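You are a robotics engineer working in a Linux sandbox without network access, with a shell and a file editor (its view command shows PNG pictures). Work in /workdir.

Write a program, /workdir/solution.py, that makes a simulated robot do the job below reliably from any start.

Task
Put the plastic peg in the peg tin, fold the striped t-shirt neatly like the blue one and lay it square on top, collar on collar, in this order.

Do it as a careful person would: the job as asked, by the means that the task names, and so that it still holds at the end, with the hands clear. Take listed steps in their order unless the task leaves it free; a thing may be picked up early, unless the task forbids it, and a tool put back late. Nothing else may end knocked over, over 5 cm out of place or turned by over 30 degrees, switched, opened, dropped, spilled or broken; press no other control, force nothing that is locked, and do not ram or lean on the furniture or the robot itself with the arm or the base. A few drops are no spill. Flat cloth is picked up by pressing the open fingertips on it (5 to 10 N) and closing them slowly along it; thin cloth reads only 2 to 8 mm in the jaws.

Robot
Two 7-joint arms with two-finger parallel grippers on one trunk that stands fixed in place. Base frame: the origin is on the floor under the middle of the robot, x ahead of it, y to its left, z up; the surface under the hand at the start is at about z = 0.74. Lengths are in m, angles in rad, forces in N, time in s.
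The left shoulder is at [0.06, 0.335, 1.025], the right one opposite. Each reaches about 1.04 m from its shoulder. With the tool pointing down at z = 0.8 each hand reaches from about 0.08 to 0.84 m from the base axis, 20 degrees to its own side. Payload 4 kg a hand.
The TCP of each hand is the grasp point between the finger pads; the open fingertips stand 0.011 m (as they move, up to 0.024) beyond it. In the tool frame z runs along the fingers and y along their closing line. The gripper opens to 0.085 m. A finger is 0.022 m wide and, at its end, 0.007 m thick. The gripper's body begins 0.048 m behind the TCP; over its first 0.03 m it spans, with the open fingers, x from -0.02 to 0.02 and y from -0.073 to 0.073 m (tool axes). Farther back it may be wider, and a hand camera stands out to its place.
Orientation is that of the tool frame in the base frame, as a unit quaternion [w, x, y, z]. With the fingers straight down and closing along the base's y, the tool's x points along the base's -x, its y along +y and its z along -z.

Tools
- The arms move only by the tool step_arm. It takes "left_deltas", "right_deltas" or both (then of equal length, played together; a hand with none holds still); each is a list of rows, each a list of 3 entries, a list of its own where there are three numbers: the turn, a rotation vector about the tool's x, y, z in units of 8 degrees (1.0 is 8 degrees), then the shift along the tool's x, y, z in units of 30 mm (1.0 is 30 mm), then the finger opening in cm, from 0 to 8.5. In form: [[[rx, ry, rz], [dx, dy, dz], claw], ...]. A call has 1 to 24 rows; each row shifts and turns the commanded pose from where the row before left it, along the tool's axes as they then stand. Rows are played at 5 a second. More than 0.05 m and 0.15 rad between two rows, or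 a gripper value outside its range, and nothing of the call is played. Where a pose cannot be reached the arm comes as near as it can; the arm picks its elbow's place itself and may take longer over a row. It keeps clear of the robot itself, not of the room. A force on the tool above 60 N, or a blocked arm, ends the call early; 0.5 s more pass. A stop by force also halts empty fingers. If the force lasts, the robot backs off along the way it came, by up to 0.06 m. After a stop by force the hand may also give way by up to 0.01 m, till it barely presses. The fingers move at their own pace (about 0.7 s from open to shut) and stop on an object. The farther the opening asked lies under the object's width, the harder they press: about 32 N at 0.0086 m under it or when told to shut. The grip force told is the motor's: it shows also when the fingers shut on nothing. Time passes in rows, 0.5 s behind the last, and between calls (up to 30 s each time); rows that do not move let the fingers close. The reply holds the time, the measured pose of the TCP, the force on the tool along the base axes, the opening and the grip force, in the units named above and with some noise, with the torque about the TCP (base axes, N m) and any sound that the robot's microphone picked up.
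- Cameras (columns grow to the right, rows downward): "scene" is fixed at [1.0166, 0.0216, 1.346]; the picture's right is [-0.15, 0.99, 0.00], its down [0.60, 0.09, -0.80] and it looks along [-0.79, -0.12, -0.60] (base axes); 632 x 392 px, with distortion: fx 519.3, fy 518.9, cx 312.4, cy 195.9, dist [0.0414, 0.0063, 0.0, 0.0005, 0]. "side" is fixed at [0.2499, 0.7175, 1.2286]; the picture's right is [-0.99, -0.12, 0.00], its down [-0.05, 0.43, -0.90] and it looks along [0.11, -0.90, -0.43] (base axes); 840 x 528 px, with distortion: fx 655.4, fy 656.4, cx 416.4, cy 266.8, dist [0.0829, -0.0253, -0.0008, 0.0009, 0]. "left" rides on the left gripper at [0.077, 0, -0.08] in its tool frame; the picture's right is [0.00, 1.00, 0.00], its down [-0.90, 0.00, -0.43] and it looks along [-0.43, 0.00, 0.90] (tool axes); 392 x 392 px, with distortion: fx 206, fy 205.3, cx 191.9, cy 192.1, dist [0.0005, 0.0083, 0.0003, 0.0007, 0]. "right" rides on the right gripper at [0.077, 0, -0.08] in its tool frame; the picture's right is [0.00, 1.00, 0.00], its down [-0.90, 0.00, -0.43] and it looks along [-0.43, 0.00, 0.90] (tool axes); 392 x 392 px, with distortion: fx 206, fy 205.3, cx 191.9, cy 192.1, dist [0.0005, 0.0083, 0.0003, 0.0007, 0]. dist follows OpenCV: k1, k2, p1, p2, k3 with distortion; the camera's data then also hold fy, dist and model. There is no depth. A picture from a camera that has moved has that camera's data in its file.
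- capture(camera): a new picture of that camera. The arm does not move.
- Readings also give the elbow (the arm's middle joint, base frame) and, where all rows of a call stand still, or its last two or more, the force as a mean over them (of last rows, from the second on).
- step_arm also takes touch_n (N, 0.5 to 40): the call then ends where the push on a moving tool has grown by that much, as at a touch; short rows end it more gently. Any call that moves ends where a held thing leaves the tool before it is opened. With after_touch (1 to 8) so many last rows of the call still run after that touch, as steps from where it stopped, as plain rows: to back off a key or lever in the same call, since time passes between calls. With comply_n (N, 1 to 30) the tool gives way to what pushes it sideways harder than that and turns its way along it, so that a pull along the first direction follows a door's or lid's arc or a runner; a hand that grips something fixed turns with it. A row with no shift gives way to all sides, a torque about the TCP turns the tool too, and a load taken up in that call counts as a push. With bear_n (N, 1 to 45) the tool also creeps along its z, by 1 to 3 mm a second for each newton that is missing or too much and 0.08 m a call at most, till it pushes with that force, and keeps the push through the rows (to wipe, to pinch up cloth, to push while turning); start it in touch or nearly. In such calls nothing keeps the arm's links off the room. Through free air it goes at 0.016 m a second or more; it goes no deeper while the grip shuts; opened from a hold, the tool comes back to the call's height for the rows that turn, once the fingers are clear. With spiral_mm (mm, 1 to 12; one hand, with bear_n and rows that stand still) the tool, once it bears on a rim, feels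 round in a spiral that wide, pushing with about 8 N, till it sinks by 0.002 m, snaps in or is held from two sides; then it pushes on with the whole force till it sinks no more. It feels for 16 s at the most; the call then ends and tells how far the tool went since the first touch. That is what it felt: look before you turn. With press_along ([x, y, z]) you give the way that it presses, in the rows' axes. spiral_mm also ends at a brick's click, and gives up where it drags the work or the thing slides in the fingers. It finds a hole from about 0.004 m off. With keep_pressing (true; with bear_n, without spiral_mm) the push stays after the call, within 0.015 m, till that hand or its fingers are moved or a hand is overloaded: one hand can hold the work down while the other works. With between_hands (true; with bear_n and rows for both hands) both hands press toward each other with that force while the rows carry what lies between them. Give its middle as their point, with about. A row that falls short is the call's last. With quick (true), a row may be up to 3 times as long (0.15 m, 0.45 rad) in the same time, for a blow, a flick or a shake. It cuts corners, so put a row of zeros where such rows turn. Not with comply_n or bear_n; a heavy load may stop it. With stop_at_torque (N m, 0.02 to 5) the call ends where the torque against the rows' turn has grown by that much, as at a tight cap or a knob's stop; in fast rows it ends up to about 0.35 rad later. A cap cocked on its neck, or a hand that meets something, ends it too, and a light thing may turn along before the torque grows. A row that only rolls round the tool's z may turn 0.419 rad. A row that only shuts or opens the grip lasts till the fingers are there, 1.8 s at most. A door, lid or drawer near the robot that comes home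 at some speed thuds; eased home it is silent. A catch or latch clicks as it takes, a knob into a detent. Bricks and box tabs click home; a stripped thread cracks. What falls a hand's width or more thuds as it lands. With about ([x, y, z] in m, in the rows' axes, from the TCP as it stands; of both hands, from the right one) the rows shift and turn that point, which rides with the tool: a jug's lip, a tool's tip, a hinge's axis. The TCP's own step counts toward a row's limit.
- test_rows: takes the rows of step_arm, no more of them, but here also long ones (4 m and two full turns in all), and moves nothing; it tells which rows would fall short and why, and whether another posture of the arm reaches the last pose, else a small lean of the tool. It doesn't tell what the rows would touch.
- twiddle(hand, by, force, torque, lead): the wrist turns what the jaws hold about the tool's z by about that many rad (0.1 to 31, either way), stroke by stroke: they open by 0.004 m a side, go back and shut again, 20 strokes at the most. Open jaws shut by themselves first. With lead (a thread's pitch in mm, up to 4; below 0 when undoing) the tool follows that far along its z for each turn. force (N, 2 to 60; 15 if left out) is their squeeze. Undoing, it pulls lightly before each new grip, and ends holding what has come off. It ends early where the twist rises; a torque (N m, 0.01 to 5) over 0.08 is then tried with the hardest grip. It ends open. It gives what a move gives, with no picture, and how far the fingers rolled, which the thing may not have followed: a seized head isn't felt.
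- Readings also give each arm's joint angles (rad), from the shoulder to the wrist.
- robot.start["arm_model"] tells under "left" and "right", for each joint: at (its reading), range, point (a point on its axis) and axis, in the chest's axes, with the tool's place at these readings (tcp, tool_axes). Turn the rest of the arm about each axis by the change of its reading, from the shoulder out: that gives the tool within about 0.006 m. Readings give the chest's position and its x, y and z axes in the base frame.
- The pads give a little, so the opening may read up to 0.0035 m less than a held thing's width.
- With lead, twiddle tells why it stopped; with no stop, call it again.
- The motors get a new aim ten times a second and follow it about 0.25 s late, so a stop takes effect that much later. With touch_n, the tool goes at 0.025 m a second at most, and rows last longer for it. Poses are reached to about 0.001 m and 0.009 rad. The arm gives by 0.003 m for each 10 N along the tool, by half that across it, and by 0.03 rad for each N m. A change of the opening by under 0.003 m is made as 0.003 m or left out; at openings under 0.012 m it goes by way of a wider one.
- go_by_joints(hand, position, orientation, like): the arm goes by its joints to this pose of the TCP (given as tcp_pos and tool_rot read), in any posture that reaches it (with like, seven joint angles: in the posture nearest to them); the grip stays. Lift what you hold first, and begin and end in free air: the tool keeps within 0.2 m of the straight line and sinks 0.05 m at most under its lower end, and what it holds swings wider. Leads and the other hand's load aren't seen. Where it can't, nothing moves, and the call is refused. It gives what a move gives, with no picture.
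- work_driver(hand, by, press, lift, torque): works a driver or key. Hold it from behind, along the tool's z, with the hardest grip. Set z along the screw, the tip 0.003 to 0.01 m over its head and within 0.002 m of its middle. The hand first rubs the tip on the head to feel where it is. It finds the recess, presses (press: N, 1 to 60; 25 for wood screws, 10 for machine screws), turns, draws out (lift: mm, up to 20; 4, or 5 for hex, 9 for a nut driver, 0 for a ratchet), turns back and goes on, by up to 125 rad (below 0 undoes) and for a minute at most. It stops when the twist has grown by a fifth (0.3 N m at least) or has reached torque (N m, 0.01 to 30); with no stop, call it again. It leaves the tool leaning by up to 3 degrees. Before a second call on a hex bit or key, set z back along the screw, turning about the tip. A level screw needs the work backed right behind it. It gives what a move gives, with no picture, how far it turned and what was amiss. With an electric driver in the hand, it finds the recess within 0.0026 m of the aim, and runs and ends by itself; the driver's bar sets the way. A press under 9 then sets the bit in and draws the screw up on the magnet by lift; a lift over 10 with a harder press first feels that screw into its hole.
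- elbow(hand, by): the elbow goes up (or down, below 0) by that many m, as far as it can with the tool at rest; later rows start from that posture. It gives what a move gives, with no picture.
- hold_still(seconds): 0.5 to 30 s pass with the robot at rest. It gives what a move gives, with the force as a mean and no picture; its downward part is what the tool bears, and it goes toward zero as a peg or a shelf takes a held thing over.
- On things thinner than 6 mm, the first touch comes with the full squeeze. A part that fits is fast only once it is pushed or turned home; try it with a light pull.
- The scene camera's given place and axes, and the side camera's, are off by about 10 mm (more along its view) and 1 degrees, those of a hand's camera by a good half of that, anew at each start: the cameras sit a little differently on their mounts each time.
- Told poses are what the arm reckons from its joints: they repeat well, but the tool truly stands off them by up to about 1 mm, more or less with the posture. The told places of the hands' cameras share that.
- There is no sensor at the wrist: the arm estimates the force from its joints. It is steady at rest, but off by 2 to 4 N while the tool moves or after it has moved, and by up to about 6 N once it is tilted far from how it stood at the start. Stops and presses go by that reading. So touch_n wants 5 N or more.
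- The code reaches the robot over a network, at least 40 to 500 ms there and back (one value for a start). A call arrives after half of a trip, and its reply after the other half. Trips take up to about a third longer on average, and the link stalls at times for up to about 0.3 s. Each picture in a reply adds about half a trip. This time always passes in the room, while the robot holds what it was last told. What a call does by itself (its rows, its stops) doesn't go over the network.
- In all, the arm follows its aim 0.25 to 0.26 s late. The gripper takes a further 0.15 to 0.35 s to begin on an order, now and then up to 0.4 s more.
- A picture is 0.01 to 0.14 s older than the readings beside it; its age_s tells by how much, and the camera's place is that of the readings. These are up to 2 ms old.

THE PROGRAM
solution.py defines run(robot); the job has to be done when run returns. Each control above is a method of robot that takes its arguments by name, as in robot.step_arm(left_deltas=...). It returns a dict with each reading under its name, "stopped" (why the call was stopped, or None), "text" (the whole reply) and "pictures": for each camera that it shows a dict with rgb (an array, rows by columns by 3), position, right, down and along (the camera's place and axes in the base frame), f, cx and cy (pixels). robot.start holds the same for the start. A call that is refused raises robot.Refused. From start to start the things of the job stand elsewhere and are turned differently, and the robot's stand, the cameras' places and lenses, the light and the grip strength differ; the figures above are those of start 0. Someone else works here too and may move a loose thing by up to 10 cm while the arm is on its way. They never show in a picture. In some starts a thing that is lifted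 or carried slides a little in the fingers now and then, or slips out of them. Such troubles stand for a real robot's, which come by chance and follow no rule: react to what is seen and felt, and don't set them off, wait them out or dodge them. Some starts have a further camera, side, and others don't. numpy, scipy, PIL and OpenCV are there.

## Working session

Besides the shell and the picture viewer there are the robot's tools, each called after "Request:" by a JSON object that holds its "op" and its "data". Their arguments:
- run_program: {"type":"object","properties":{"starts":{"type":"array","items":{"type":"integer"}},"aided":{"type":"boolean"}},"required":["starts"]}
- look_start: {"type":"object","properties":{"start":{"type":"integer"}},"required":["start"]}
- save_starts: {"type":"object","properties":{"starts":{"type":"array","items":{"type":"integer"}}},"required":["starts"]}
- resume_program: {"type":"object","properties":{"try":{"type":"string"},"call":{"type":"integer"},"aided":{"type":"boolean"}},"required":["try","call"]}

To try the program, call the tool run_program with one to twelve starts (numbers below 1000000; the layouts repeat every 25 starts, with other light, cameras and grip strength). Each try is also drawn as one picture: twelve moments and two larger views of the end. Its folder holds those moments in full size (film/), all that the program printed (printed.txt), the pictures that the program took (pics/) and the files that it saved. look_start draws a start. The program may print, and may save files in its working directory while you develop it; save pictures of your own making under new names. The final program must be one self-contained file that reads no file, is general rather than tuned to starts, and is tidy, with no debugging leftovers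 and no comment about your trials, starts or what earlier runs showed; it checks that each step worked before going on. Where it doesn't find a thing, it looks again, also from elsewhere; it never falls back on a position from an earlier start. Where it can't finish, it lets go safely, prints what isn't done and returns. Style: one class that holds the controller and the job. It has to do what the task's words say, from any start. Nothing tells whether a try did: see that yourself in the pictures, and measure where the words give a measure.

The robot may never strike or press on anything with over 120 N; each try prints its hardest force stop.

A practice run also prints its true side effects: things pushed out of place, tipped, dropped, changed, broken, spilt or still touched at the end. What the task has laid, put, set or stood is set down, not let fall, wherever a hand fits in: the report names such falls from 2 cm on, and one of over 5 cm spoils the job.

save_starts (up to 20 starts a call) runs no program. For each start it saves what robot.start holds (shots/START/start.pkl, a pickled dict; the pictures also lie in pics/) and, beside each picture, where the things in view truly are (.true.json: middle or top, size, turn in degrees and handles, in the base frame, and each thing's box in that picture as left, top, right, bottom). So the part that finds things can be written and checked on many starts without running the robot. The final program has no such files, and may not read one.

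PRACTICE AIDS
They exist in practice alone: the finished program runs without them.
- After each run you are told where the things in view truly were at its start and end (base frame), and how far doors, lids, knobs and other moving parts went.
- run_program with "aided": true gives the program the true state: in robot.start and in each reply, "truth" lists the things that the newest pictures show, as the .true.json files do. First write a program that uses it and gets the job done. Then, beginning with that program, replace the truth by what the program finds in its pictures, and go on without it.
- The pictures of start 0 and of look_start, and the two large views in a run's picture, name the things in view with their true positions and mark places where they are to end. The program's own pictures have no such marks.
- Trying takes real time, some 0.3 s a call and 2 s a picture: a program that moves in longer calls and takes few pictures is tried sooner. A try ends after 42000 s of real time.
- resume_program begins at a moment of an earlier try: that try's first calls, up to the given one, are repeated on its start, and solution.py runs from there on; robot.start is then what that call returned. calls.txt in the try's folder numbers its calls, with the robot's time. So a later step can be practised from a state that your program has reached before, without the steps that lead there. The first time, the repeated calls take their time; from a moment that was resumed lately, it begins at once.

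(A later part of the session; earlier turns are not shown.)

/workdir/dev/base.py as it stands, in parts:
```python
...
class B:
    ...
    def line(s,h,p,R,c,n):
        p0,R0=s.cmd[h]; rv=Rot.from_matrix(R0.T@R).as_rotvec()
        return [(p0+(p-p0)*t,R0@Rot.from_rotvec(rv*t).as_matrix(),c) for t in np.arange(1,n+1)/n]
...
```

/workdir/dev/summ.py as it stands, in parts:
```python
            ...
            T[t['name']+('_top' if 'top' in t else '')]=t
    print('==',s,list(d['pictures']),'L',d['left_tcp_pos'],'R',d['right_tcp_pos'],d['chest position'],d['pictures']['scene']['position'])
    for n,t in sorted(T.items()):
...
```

View /workdir/dev/m.png

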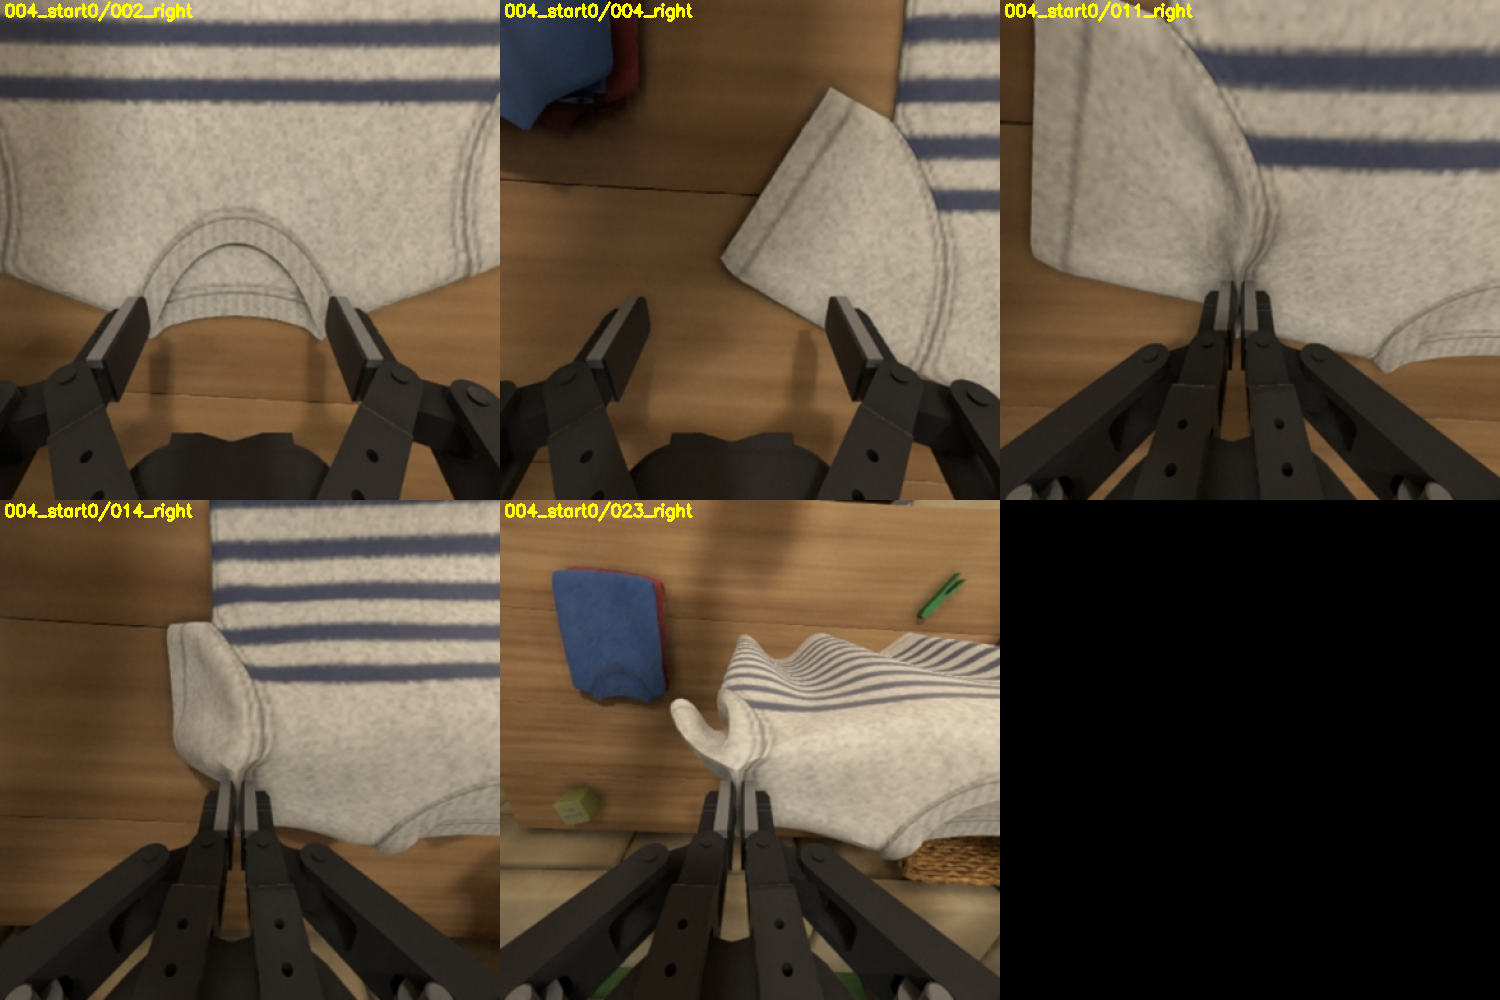

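View /workdir/dev/m2.png

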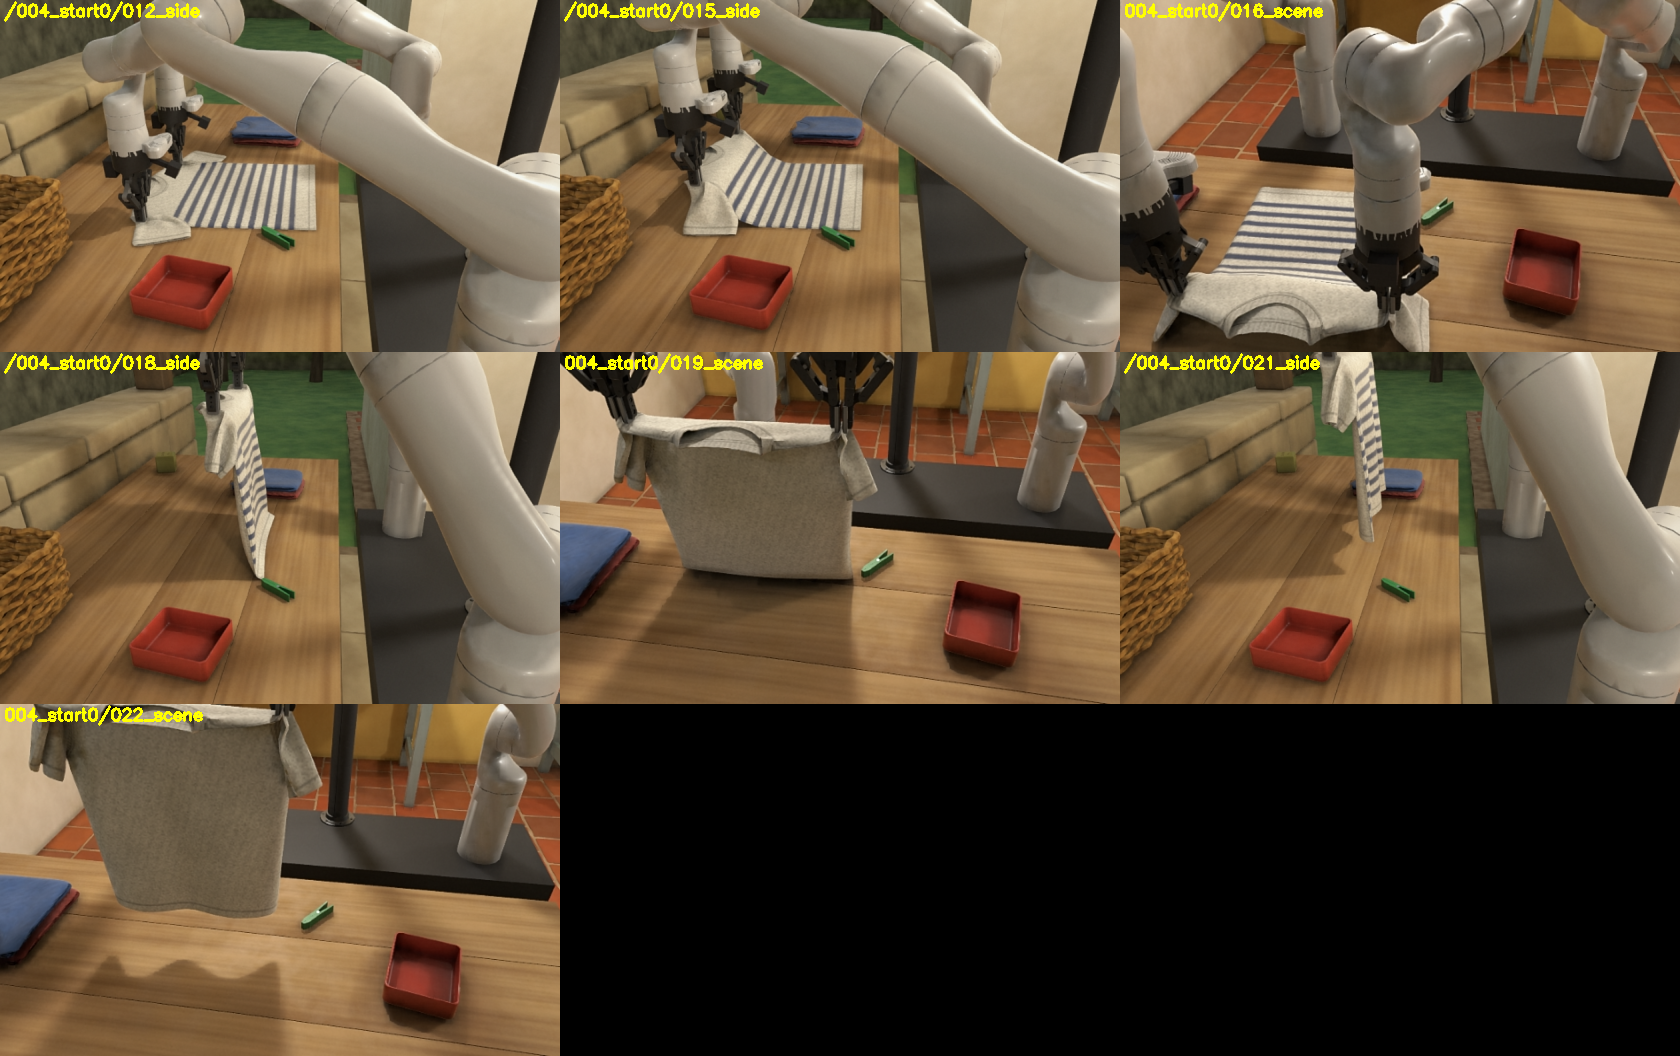

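```bash
cd /workdir; which gcc cc g++ clang tcc rustc; python3 -c "import numba" ; cat > dev/vis.py <<'E'
import json,cv2,numpy as np,glob,os
def load(f):
    c=json.load(open(f[:-4]+'.json')); c={k:(np.array(v) if isinstance(v,list) else v) for k,v in c.items()}
    c['rgb']=cv2.imread(f)[:,:,::-1].copy(); return c
def project(c,P):
    d=P-c['position']; z=d@c['along']; zz=np.where(z>1e-3,z,1e-3)
    x=d@c['right']/zz; y=d@c['down']/zz; r=x*x+y*y
    k1,k2,p1,p2,k3=c['dist']; g=1+k1*r+k2*r*r+k3*r**3
    u=c['f']*(x*g+2*p1*x*y+p2*(r+2*x*x))+c['cx']; v=c['fy']*(y*g+p1*(r+2*y*y)+2*p2*x*y)+c['cy']
    bad=(z<1e-3)|(r>2.5)
    return np.stack([np.where(bad,-1e3,u),np.where(bad,-1e3,v)],-1)
def ortho(c,x0=0.15,x1=0.95,y0=-0.8,y1=0.3,z=0.742,res=0.001,grid=0.05):
    xs=np.arange(x1,x0,-res); ys=np.arange(y1,y0,-res)
    X,Y=np.meshgrid(xs,ys,indexing='ij'); uv=project(c,np.stack([X,Y,np.full_like(X,z)],-1)).astype(np.float32)
    im=cv2.remap(c['rgb'][:,:,::-1],uv[...,0],uv[...,1],cv2.INTER_CUBIC)
    if grid:
        ov=im.copy()
        for x in np.arange(np.ceil(x0/grid)*grid,x1,grid):
            r=int(round((x1-x)/res)); cv2.line(ov,(0,r),(im.shape[1],r),(255,255,0),1); cv2.putText(im,f'{x:.2f}',(0,r),0,0.4,(0,255,255),1);cv2.putText(ov,f'{x:.2f}',(0,r),0,0.4,(0,255,255),1)
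        for y in np.arange(np.ceil(y0/grid)*grid,y1,grid):
            r=int(round((y1-y)/res)); cv2.line(ov,(r,0),(r,im.shape[0]),(255,255,0),1); cv2.putText(im,f'{y:.2f}',(r-15,10),0,0.35,(0,255,255),1);cv2.putText(ov,f'{y:.2f}',(r-15,10),0,0.35,(0,255,255),1)
        im=cv2.addWeighted(im,0.75,ov,0.25,0)
    return im
E
cat > dev/t1.py <<'E'
import sys; sys.path.insert(0,'dev')
from vis import *
c=load('runs/003_start0/pics/012_right.png')
cv2.imwrite('dev/m.png',ortho(c))
E
python3 dev/t1.py
```

```text
which: no gcc in (/usr/local/sbin:/usr/local/bin:/usr/sbin:/usr/bin:/sbin:/bin)
which: no cc in (/usr/local/sbin:/usr/local/bin:/usr/sbin:/usr/bin:/sbin:/bin)
which: no g++ in (/usr/local/sbin:/usr/local/bin:/usr/sbin:/usr/bin:/sbin:/bin)
which: no clang in (/usr/local/sbin:/usr/local/bin:/usr/sbin:/usr/bin:/sbin:/bin)
which: no tcc in (/usr/local/sbin:/usr/local/bin:/usr/sbin:/usr/bin:/sbin:/bin)
which: no rustc in (/usr/local/sbin:/usr/local/bin:/usr/sbin:/usr/bin:/sbin:/bin)
Traceback (most recent call last):
  File "<string>", line 1, in <module>
    import numba
ModuleNotFoundError: No module named 'numba'
```

View /workdir/dev/m.png

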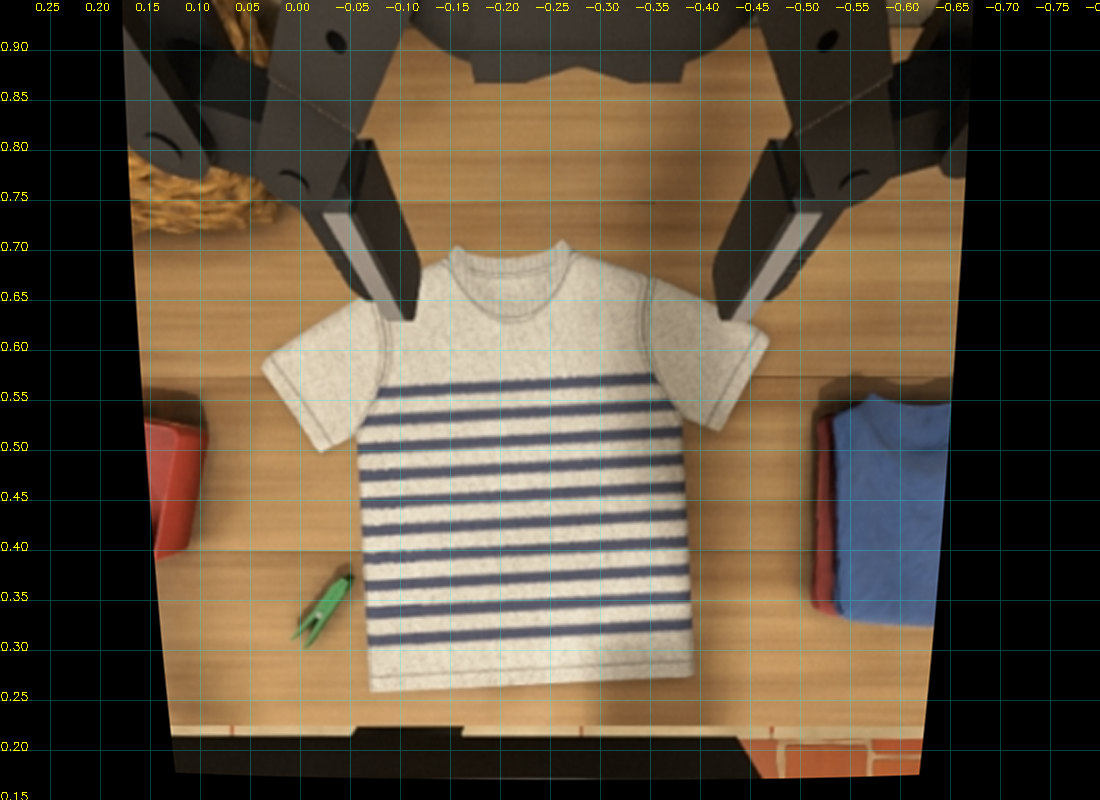

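```bash
cd /workdir; cat > dev/base.py <<'E'
import numpy as np, cv2, pickle, time
from scipy.spatial.transform import Rotation as Rot, Slerp
from scipy.interpolate import PchipInterpolator
HANDS=('left','right'); TZ=0.74; rad=np.radians
SH={'left':np.array([0.06,0.335,1.025]),'right':np.array([0.06,-0.335,1.025])}
DOWN = np.array([[-1.,0,0],[0,1,0],[0,0,-1]])
def tool(yaw=0., lean=(0,0)):
    """fingers down, turned by yaw (deg); then the tips swung towards the horizontal direction lean by |lean| deg"""
    return (Rot.from_rotvec(rad([lean[1],-lean[0],0]))*Rot.from_euler('z',rad(yaw))).as_matrix()@DOWN
def q2m(q): return Rot.from_quat([q[1],q[2],q[3],q[0]]).as_matrix()
def m2q(m):
    q=Rot.from_matrix(m).as_quat(); return [q[3],q[0],q[1],q[2]]
TIP=0.024
def wrist_dist(h,tip,R): return np.linalg.norm(np.array(tip)-R[:,2]*(0.3095+TIP)-SH[h])
class B:
    """poses are of the shut fingertips"""
    def __init__(s,robot):
        s.r=robot; s.last=robot.start; s.tr=robot.start.get('truth')
        s.cmd={h:s.pose(h) for h in HANDS}
        s.claw={h:min(8.5,robot.start[h+'_finger_gap']*100) for h in HANDS}
        for h in HANDS:
            if robot.start[h+'_grasp_force']>10: s.claw[h]=0
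    def pose(s,h):
        R=q2m(s.last[h+'_tool_rot']); return np.array(s.last[h+'_tcp_pos'])+TIP*R[:,2],R
    def rows(s,h,path):
        p,R=s.cmd[h]; p=p-TIP*R[:,2]; out=[]
        for p2,R2,c in path:
            p2=p2-TIP*R2[:,2]
            out.append([(Rot.from_matrix(R.T@R2).as_rotvec()/rad(8)).tolist(),(R.T@(p2-p)/0.03).tolist(),float(c)])
            p,R=p2,R2
        return out
    def play(s,paths,tag='',**kw):
        n=len(next(iter(paths.values()))); k=int(np.ceil(n/np.ceil(n/24)))
        for i in range(0,n,k):
            a={h+'_deltas':s.rows(h,P[i:i+k]) for h,P in paths.items()}
            s.last=s.r.step_arm(**a,**kw)
            for h,P in paths.items():
                p,R,c=P[i:i+k][-1]; s.claw[h]=c
                s.cmd[h]=s.pose(h)
                e=np.linalg.norm(s.cmd[h][0]-p); ea=Rot.from_matrix(R.T@s.cmd[h][1]).magnitude()
                if (e>0.004 or ea>0.04) and not kw.get('bear_n'): print('   short',h,round(e,4),round(ea,3))
            s.show(tag)
            if s.last['stopped']: break
        return s.last
    def go(s,tag='',step=0.045,astep=0.14,kw={},**T):
        """each hand: list of (p,R,claw) waypoints (same number)"""
        W={}
        for h,t in T.items():
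            if not isinstance(t,list): t=[t]
            w=[(*s.cmd[h],s.claw[h])]
            for a in t:
                w.append((w[-1][0] if a[0] is None else np.array(a[0],float),a[1] if len(a)>1 and a[1] is not None else w[-1][1],a[2] if len(a)>2 else w[-1][2]))
            W[h]=w
        m=len(w); d=np.zeros(m)
        for i in range(1,m):
            d[i]=d[i-1]+max(0.3,*[max(np.linalg.norm(w[i][0]-w[i-1][0])/step,Rot.from_matrix(w[i-1][1].T@w[i][1]).magnitude()/astep) for w in W.values()])
        n=int(np.ceil(d[-1]))
        while True:
            t=np.arange(1,n+1)/n*d[-1]; t[-1]=d[-1]; P={}
            for h,w in W.items():
                ps=np.array([np.interp(t,d,[a[0][k] for a in w]) for k in range(3)]).T
                Rs=Slerp(d,Rot.from_matrix([a[1] for a in w]))(t).as_matrix()
                cs=[w[max(1,np.searchsorted(d,x-1e-9))][2] for x in t]
                P[h]=list(zip(ps,Rs,cs))
            if all(np.linalg.norm(r[1])*0.03<0.0495 and np.linalg.norm(r[0])*rad(8)<0.149 for h in P for r in s.rows(h,P[h])): break
            n+=1
        return s.play(P,tag,**kw)
    def cap(s,*cams):
        for c in cams:
            if c not in s.r.start.get('pictures',{'side':1}) and c=='side' and 'scene' in s.r.start.get('pictures',{}): continue
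            r=s.r.capture(camera=c); s.last=r
            if 'truth' in r: s.tr=r['truth']
        return r['pictures'].get(c)
    def show(s,tag=''):
        L=s.last
        print(f"[{L['clock']:.1f}] {tag}",*[f"{h[0]}:{np.round(s.pose(h)[0],3).tolist()} F{L[h+'_wrist_force']} gap{L[h+'_finger_gap']*1000:.1f}" for h in HANDS],L['stopped'] or '')
    def stay(s,claws,tag='',**kw):
        return s.play({h:[(*s.cmd[h],x) for x in c] for h,c in claws.items()},tag,**kw)
    def truth(s,name,key='centre'):
        for t in s.tr:
            if t['name']==name and key in t: return t
    def pinch(s,hands,force=7,still=3,n=5):
        s.stay({h:[s.claw[h]]*still+list(np.linspace(s.claw[h],1.4,n+1)[1:])+[0.7,0,0] for h in hands},'pinch',bear_n=force)
class Fr:
    def __init__(s,o,yaw):
        s.o=np.array(o[:2]); s.yaw=yaw; a=rad(yaw); s.u=np.array([np.cos(a),np.sin(a)]); s.v=np.array([-np.sin(a),np.cos(a)])
    def __call__(s,u,v,z=0): return np.array([*(s.o+u*s.u+v*s.v),TZ+z])
def shirt_frame(b):
    C=np.array(b.truth('striped t-shirt')['own_corners']); v=C[0]-C[1]
    return Fr((C[0]+C[1])/2,np.degrees(np.arctan2(-v[0],v[1])))
E
cat dev/base.py > solution.py; cat >> solution.py <<'E'
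def both(f): return dict(left=f(1),right=f(-1))
def hemflip(b,F,centre,op,tilt):
    G=Fr((0.33,F(0.22,0)[1]),0)
    b.go('turn',**both(lambda s:[(F(centre,s*0.145,0.10),tool(F.yaw+s*90,(tilt,0)),op),(F(centre,s*0.145,0.006),)]))
    b.pinch(HANDS); b.cap('right')
    T=lambda s,a: tool(s*90,(a,0))
    b.go('lift',step=0.04,**both(lambda s:[(F(0.08,s*0.143,0.15),T(s,5)),(G(0.12,s*0.143,0.35),T(s,20)),(G(0.08,s*0.143,0.46),T(s,30))]))
    b.cap('side','scene')
    b.go('lay',step=0.032,**both(lambda s:[(G(0.09,s*0.143,0.42),T(s,30)),(G(0.17,s*0.143,0.33),T(s,28)),(G(0.32,s*0.143,0.14),T(s,22)),(G(0.42,s*0.143,0.03),T(s,18)),(G(0.45,s*0.143,0.012),T(s,18))]))
    b.cap('side','scene')
    b.go('open',step=0.02,**both(lambda s:[(G(0.45,s*0.143,0.012),None,3),(G(0.452,s*0.143,0.03),None,3),(G(0.44,s*0.143,0.08),None,3)]))
def shoulderflip(b,F):
    G=Fr((0.33,F(0.22,0)[1]),0)
    b.go('turn',**both(lambda s:[(F(0.372,s*0.14,0.10),tool(F.yaw+s*90,(0,-15*(s>0))),3),(F(0.372,s*0.14,0.006),)]))
    b.pinch(HANDS); b.cap('right')
    T=lambda s,a: tool(s*90,(a,-15*(s>0)))
    b.go('lift',step=0.04,**both(lambda s:[(G(0.33,s*0.138,0.15),T(s,20)),(G(0.42,s*0.138,0.39),T(s,50)),(G(0.46,s*0.138,0.39),T(s,50))]))
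    b.cap('side','scene')
    b.go('lay',step=0.032,**both(lambda s:[(G(0.44,s*0.138,0.35),T(s,50)),(G(0.35,s*0.138,0.27),T(s,40)),(G(0.2,s*0.138,0.11),T(s,22)),(G(0.1,s*0.138,0.03),T(s,10)),(G(0.06,s*0.138,0.012),T(s,8))]))
    b.cap('side','scene')
    b.go('open',step=0.02,**both(lambda s:[(G(0.06,s*0.138,0.012),None,3),(G(0.05,s*0.138,0.03),None,3),(G(0.05,s*0.138,0.08),None,3)]))
def run(robot):
    b=B(robot); F=shirt_frame(b); key=robot.start['left_tcp_pos'][0]
    if abs(key-0.4425)<1e-3: hemflip(b,F,0.025,3.0,0)
    elif abs(key-0.5221)<1e-3: shoulderflip(b,F)
    else: hemflip(b,F,0.012,3.0,-4)
    b.go('look',left=([0.5,0.15,1.0],tool(45)),right=([0.68,-0.21,1.05],tool(-20,(-10,0))))
    b.cap('right','side','scene')
    print(b.truth('striped t-shirt'))
E
```

```text
(no output)
```

Request:
{"op": "run_program", "data": {"starts": [0,25,26], "aided": true}}

```text
start 0: the program ran to its end; ended at 27 s after 14 calls; force stops 0; side effects: none; picture: runs/005_start0/film.png
truly, at the start (base frame, m): plastic peg middle [0.339, -0.018, 0.748], turned 144.0 degrees; peg tin top [0.466, 0.167, 0.744], turned -101.0 degrees; striped t-shirt middle [0.493, -0.215, 0.742], its own corners (two of the hem, then the upper outer ends) [[0.253, -0.061, 0.742], [0.271, -0.393, 0.742], [0.621, -0.461, 0.743], [0.595, 0.043, 0.743]], the middle of its top edge [0.696, -0.204, 0.742], 100% lying open; peg tin middle [0.466, 0.167, 0.76], turned -101.0 degrees; folded blue t-shirt middle [0.444, -0.603, 0.771], turned -91.0 degrees; folded red t-shirt middle [0.442, -0.602, 0.75], turned -94.0 degrees
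truly, at the end (base frame, m): plastic peg middle [0.339, -0.018, 0.748], turned 144.0 degrees; peg tin top [0.466, 0.167, 0.744], turned -101.0 degrees; striped t-shirt middle [0.601, -0.218, 0.746], its own corners (two of the hem, then the upper outer ends) [[0.781, -0.05, 0.754], [0.78, -0.374, 0.755], [0.495, -0.415, 0.741], [0.494, -0.026, 0.741]], the middle of its top edge [0.411, -0.221, 0.744], 85% lying open; peg tin middle [0.466, 0.167, 0.76], turned -101.0 degrees; washing basket middle [0.82, 0.21, 0.81], turned -90.0 degrees
[3.6] turn l:[0.279, -0.081, 0.746] F[-0.4, -1.7, 1.8] gap29.5 r:[0.295, -0.371, 0.746] F[-0.7, 0.8, -1.0] gap30.4 
[8.0] pinch l:[0.279, -0.082, 0.743] F[-0.4, -0.1, 6.8] gap3.6 r:[0.295, -0.371, 0.742] F[-1.9, 1.4, 8.7] gap3.6 
[12.4] lift l:[0.41, -0.071, 1.197] F[-0.4, 0.0, 0.6] gap3.6 r:[0.409, -0.361, 1.199] F[-0.4, -0.6, 0.6] gap3.2 
[18.2] lay l:[0.782, -0.071, 0.753] F[0.1, -0.8, 1.9] gap3.6 r:[0.78, -0.359, 0.752] F[-1.1, -0.1, 2.4] gap3.2 
[21.8] open l:[0.77, -0.073, 0.821] F[-0.1, -0.8, 1.1] gap30.4 r:[0.771, -0.358, 0.82] F[-0.4, 0.3, -1.2] gap30.1 
   short left 0.0403 0.086
   short right 0.0578 0.264
[26.2] look l:[0.528, 0.127, 0.983] F[2.0, -1.8, 0.9] gap30.4 r:[0.697, -0.239, 1.003] F[0.1, 0.6, 0.4] gap30.1 
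{'name': 'striped t-shirt', 'centre': [0.601, -0.218, 0.746], 'corners': [[0.497, -0.427, 0.752], [0.801, -0.379, 0.752], [0.802, -0.049, 0.748], [0.479, -0.022, 0.749]], 'top_z': 0.778, 'own_corners': [[0.781, -0.05, 0.754], [0.78, -0.374, 0.755], [0.495, -0.415, 0.741], [0.494, -0.026, 0.741]], 'lies_open': 0.85, 'neck': [0.411, -0.221, 0.744]}

start 25: the program ran to its end; ended at 32 s after 14 calls; force stops 0; side effects: none; picture: runs/005_start25/film.png
truly, at the start (base frame, m): plastic peg middle [0.339, -0.018, 0.748], turned 144.0 degrees; peg tin top [0.466, 0.167, 0.744], turned -101.0 degrees; striped t-shirt middle [0.493, -0.215, 0.742], its own corners (two of the hem, then the upper outer ends) [[0.253, -0.061, 0.742], [0.271, -0.393, 0.742], [0.621, -0.461, 0.743], [0.595, 0.043, 0.743]], the middle of its top edge [0.696, -0.204, 0.742], 100% lying open; peg tin middle [0.466, 0.167, 0.76], turned -101.0 degrees; washing basket middle [0.82, 0.21, 0.81], turned -90.0 degrees; folded blue t-shirt middle [0.444, -0.603, 0.771], turned -91.0 degrees; folded red t-shirt middle [0.442, -0.602, 0.75], turned -94.0 degrees
truly, at the end (base frame, m): plastic peg middle [0.339, -0.018, 0.748], turned 144.0 degrees; peg tin top [0.466, 0.167, 0.744], turned -101.0 degrees; striped t-shirt middle [0.515, -0.214, 0.746], its own corners (two of the hem, then the upper outer ends) [[0.734, -0.049, 0.742], [0.737, -0.373, 0.742], [0.44, -0.433, 0.741], [0.43, -0.016, 0.741]], the middle of its top edge [0.43, -0.221, 0.746], 84% lying open; peg tin middle [0.466, 0.167, 0.76], turned -101.0 degrees; washing basket middle [0.82, 0.21, 0.81], turned -90.0 degrees
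[3.8] turn l:[0.625, -0.067, 0.746] F[0.7, -0.9, 0.4] gap29.6 r:[0.641, -0.346, 0.745] F[-0.6, 0.9, 0.4] gap30.4 
[12.2] pinch l:[0.627, -0.07, 0.745] F[0.6, 1.1, 7.2] gap2.7 r:[0.643, -0.347, 0.742] F[0.7, 1.0, 6.8] gap4.3 
   short left 0.0064 0.01
   short right 0.0065 0.006
[16.9] lift l:[0.79, -0.078, 1.124] F[2.2, 2.0, 1.3] gap2.7 r:[0.79, -0.354, 1.124] F[-1.2, -0.6, -1.9] gap3.9 
[23.6] lay l:[0.391, -0.078, 0.751] F[2.2, 0.1, 0.3] gap2.7 r:[0.39, -0.353, 0.753] F[0.1, -0.8, 0.4] gap3.9 
[26.7] open l:[0.379, -0.076, 0.82] F[2.7, 0.3, 0.8] gap29.6 r:[0.38, -0.353, 0.82] F[-1.2, 1.7, 0.2] gap30.0 
   short right 0.0394 0.124
[30.2] look l:[0.5, 0.149, 1.0] F[0.4, -0.9, 0.1] gap29.6 r:[0.652, -0.224, 1.026] F[-0.2, -0.6, 0.7] gap30.0 
{'name': 'striped t-shirt', 'centre': [0.515, -0.214, 0.746], 'corners': [[0.385, -0.407, 0.756], [0.737, -0.373, 0.742], [0.734, -0.049, 0.742], [0.386, -0.016, 0.753]], 'top_z': 0.786, 'own_corners': [[0.734, -0.049, 0.742], [0.737, -0.373, 0.742], [0.44, -0.433, 0.741], [0.43, -0.016, 0.741]], 'lies_open': 0.84, 'neck': [0.43, -0.221, 0.746]}

start 26: the program ran to its end; ended at 30 s after 14 calls; force stops 0; side effects: none; picture: runs/005_start26/film.png
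truly, at the start (base frame, m): plastic peg middle [0.267, 0.069, 0.748], turned 43.0 degrees; peg tin top [0.414, 0.136, 0.744], turned -97.0 degrees; striped t-shirt middle [0.493, -0.215, 0.742], its own corners (two of the hem, then the upper outer ends) [[0.253, -0.061, 0.742], [0.271, -0.393, 0.742], [0.621, -0.461, 0.743], [0.595, 0.043, 0.743]], the middle of its top edge [0.696, -0.204, 0.742], 100% lying open; peg tin middle [0.414, 0.136, 0.76], turned -97.0 degrees; washing basket middle [0.82, 0.21, 0.81], turned -90.0 degrees; folded blue t-shirt middle [0.43, -0.62, 0.771], turned -115.0 degrees; folded red t-shirt middle [0.428, -0.611, 0.75], turned -118.0 degrees
truly, at the end (base frame, m): plastic peg middle [0.267, 0.069, 0.748], turned 43.0 degrees; peg tin top [0.414, 0.136, 0.744], turned -97.0 degrees; striped t-shirt middle [0.575, -0.214, 0.747], its own corners (two of the hem, then the upper outer ends) [[0.791, -0.075, 0.773], [0.787, -0.381, 0.747], [0.428, -0.375, 0.752], [0.445, -0.048, 0.755]], the middle of its top edge [0.41, -0.213, 0.742], 83% lying open; peg tin middle [0.414, 0.136, 0.76], turned -97.0 degrees; washing basket middle [0.82, 0.21, 0.81], turned -90.0 degrees
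[3.8] turn l:[0.266, -0.082, 0.746] F[1.9, -0.5, -0.4] gap29.7 r:[0.282, -0.371, 0.746] F[-0.5, -1.0, -0.7] gap30.4 
[12.6] pinch l:[0.268, -0.083, 0.742] F[2.3, -0.1, 6.6] gap2.1 r:[0.282, -0.371, 0.743] F[0.2, -0.6, 6.7] gap3.8 
   short left 0.0067 0.009
[16.2] lift l:[0.412, -0.069, 1.194] F[1.0, -0.9, -1.3] gap2.1 r:[0.411, -0.359, 1.198] F[1.0, -0.5, -2.2] gap1.8 
[21.4] lay l:[0.78, -0.073, 0.753] F[1.6, -0.6, -1.0] gap2.1 r:[0.781, -0.358, 0.753] F[0.1, 1.2, -0.2] gap1.8 
[24.6] open l:[0.771, -0.072, 0.819] F[1.4, 0.4, -0.6] gap30.1 r:[0.77, -0.358, 0.82] F[0.0, 0.3, -0.2] gap29.7 
   short left 0.0394 0.084
   short right 0.0588 0.266
[29.2] look l:[0.529, 0.13, 0.983] F[1.3, 0.7, -0.8] gap30.1 r:[0.697, -0.24, 1.003] F[-0.3, -0.1, 0.0] gap29.7 
{'name': 'striped t-shirt', 'centre': [0.575, -0.214, 0.747], 'corners': [[0.787, -0.381, 0.747], [0.804, -0.077, 0.755], [0.466, -0.017, 0.751], [0.428, -0.375, 0.752]], 'top_z': 0.773, 'own_corners': [[0.791, -0.075, 0.773], [0.787, -0.381, 0.747], [0.428, -0.375, 0.752], [0.445, -0.048, 0.755]], 'lies_open': 0.83, 'neck': [0.41, -0.213, 0.742]}
```

```bash
cd /workdir; ls -ld --time-style=full-iso runs/*/pics runs/*/film.png
```

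```text
-rw-r--r-- 1 agent agent 1102819 1970-01-01 00:00:00.000000000 +0000 runs/003_start0/film.png
drwxr-xr-x 2 agent agent    4096 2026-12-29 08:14:49.886315024 +0000 runs/003_start0/pics
-rw-r--r-- 1 agent agent 1273251 1970-01-01 00:00:00.000000000 +0000 runs/004_start0/film.png
drwxr-xr-x 2 agent agent    4096 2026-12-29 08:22:13.274386747 +0000 runs/004_start0/pics
-rw-r--r-- 1 agent agent 1195813 1970-01-01 00:00:00.000000000 +0000 runs/005_start0/film.png
drwxr-xr-x 2 agent agent    4096 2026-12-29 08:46:26.572412156 +0000 runs/005_start0/pics
-rw-r--r-- 1 agent agent 1331841 1970-01-01 00:00:00.000000000 +0000 runs/005_start25/film.png
drwxr-xr-x 2 agent agent    4096 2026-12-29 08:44:48.085163128 +0000 runs/005_start25/pics
-rw-r--r-- 1 agent agent 1357253 1970-01-01 00:00:00.000000000 +0000 runs/005_start26/film.png
drwxr-xr-x 2 agent agent    4096 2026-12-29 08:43:05.616390301 +0000 runs/005_start26/pics
```

```bash
cd /workdir; cat > dev/sheet.py <<'E'
import sys,glob,cv2,numpy as np
out=sys.argv[1]; H=int(sys.argv[2]); Wmax=1900
rows=[]
for d in sys.argv[3:]:
    fs=sorted(f for f in glob.glob(d if '*' in d or d.endswith('png') else d+'/pics/*.png') if '/000_' not in f)
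    cur=[];w=0
    for f in fs:
        im=cv2.imread(f); im=cv2.resize(im,(int(im.shape[1]*H/im.shape[0]),H),interpolation=cv2.INTER_AREA if H<im.shape[0] else cv2.INTER_CUBIC)
        cv2.putText(im,f.replace('runs/','').replace('/pics','').replace('start','s')[:-4],(4,14),0,0.45,(0,255,255),1)
        if w+im.shape[1]>Wmax: rows.append(cur);cur=[];w=0
        cur.append(im);w+=im.shape[1]
    if cur: rows.append(cur)
rows=[np.hstack(r) for r in rows]; W=max(r.shape[1] for r in rows)
cv2.imwrite(out,np.vstack([np.pad(r,((0,0),(0,W-r.shape[1]),(0,0))) for r in rows]))
E
python3 dev/sheet.py dev/m.png 280 runs/005_start0 runs/005_start25 runs/005_start26
```

```text
(no output)
```

View /workdir/dev/m.png

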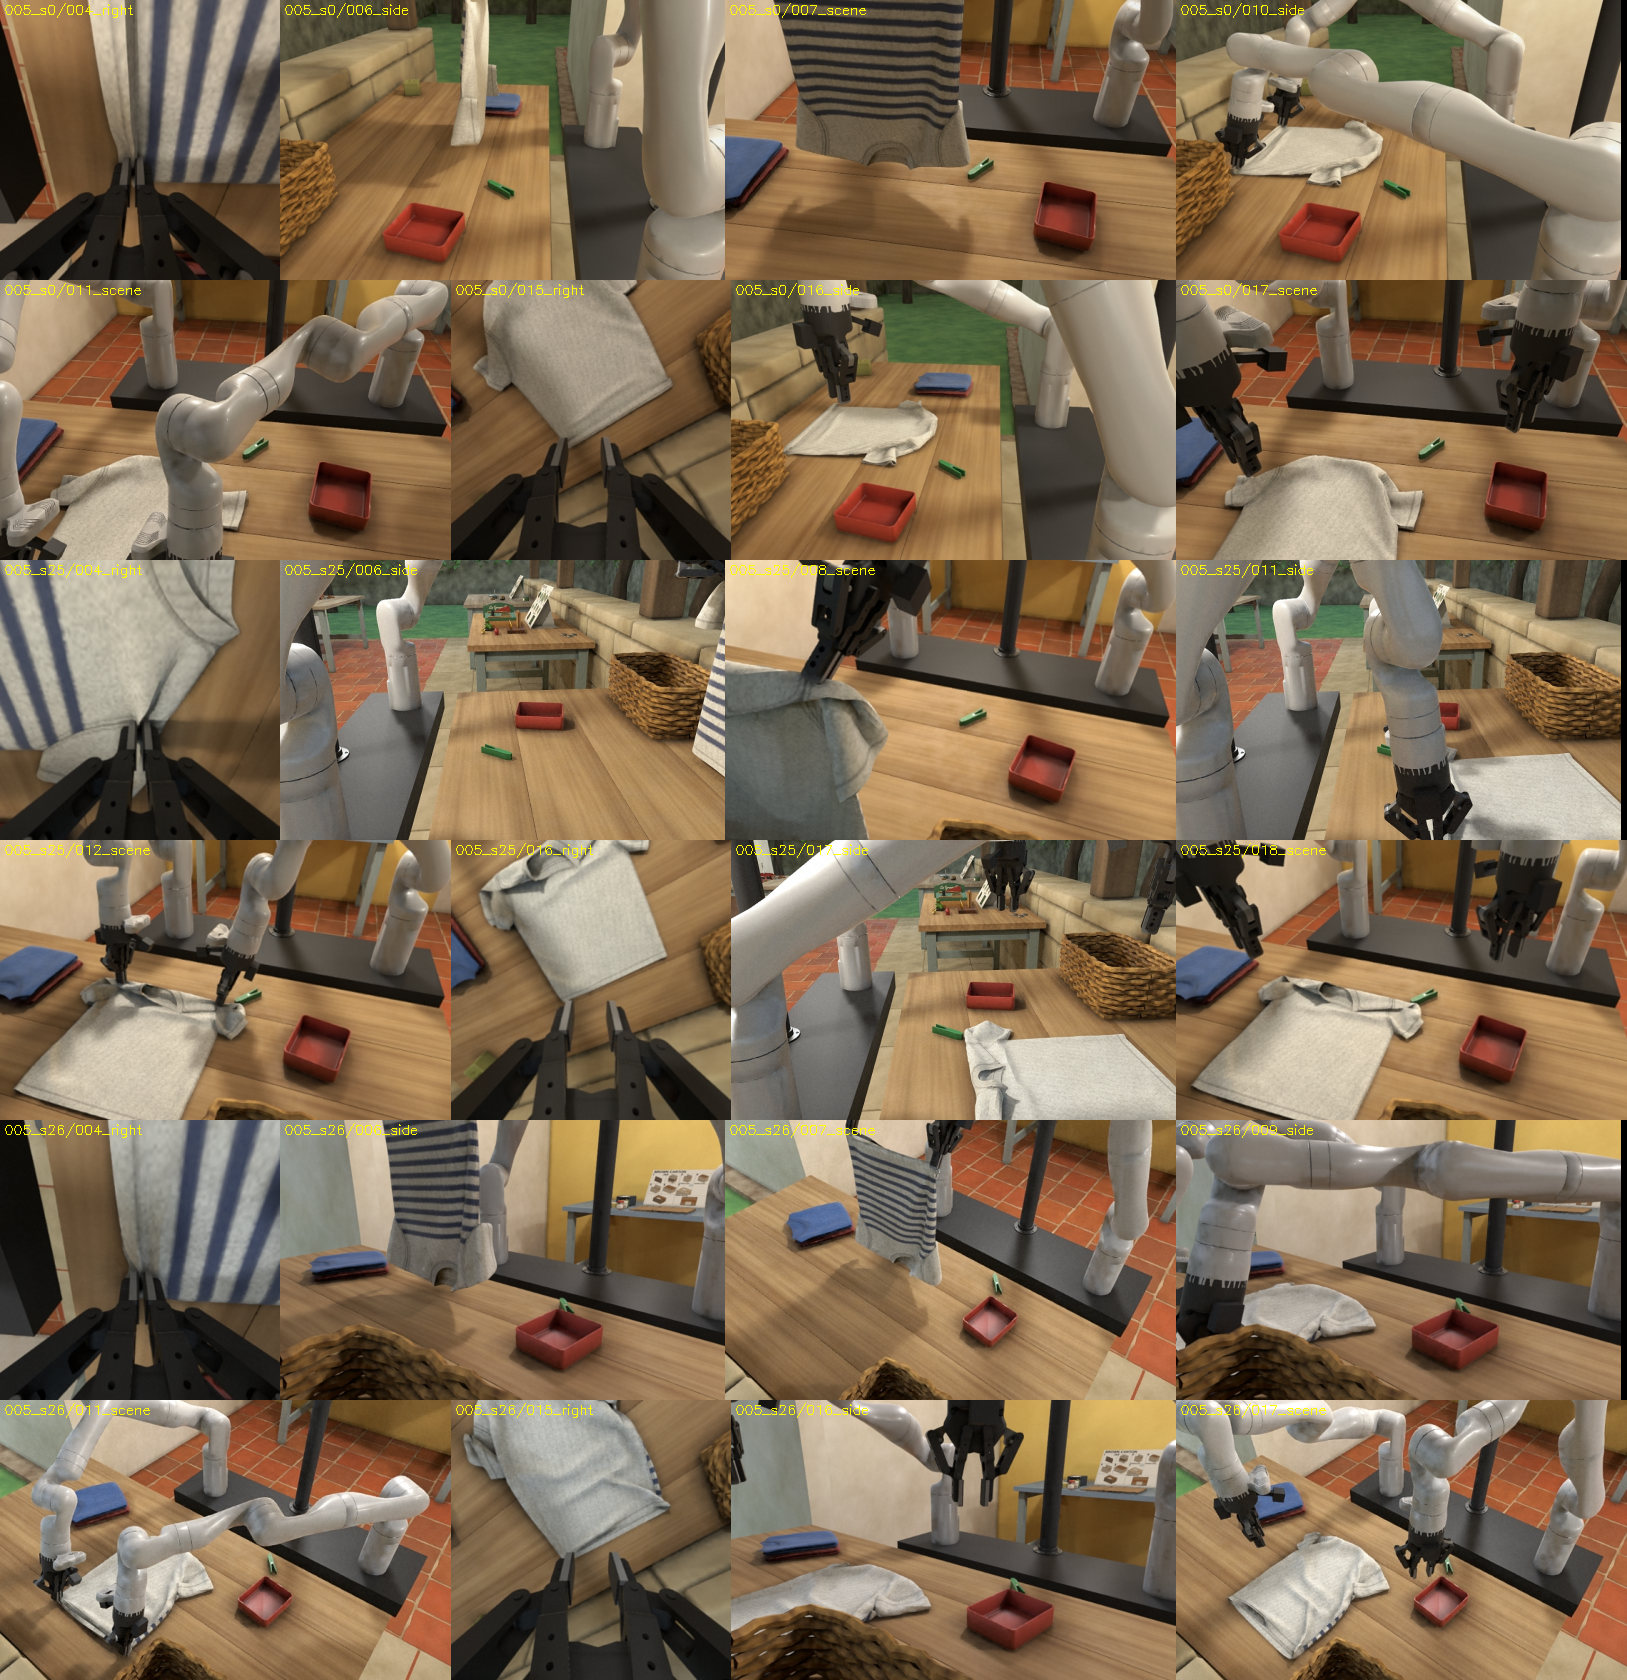

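```bash
cd /workdir; python3 dev/sheet.py dev/m.png 560 runs/005_start0/pics/016_side.png runs/005_start0/pics/017_scene.png runs/005_start25/pics/018_scene.png runs/005_start25/pics/016_right.png; cat runs/005_start25/calls.txt; python3 - <<'E'
import sys; sys.path.insert(0,'dev')
from vis import *
ims=[ortho(load(f),0.3,0.9,-0.52,0.08) for f in ['runs/005_start0/pics/015_right.png','runs/005_start25/pics/016_right.png','runs/005_start26/pics/015_right.png']]
a=cv2.imread('dev/m.png'); b=np.hstack(ims); W=max(a.shape[1],b.shape[1])
A=cv2.imread('runs/005_start0/pics/016_side.png');B=cv2.resize(cv2.imread('runs/005_start25/pics/018_scene.png'),(851,528))
a=np.hstack([A,B]);W=max(a.shape[1],b.shape[1])
cv2.imwrite('dev/m.png',np.vstack([np.pad(r,((0,0),(0,W-r.shape[1]),(0,0))) for r in (a,b)]))
E
```

```text
1 3.8 s step_arm
2 12.2 s step_arm
3 12.6 s capture
4 16.9 s step_arm
5 17.3 s capture
6 18.0 s capture
7 23.6 s step_arm
8 24.2 s capture
9 24.8 s capture
10 26.7 s step_arm
11 30.2 s step_arm
12 30.7 s capture
13 31.3 s capture
14 31.9 s capture
```

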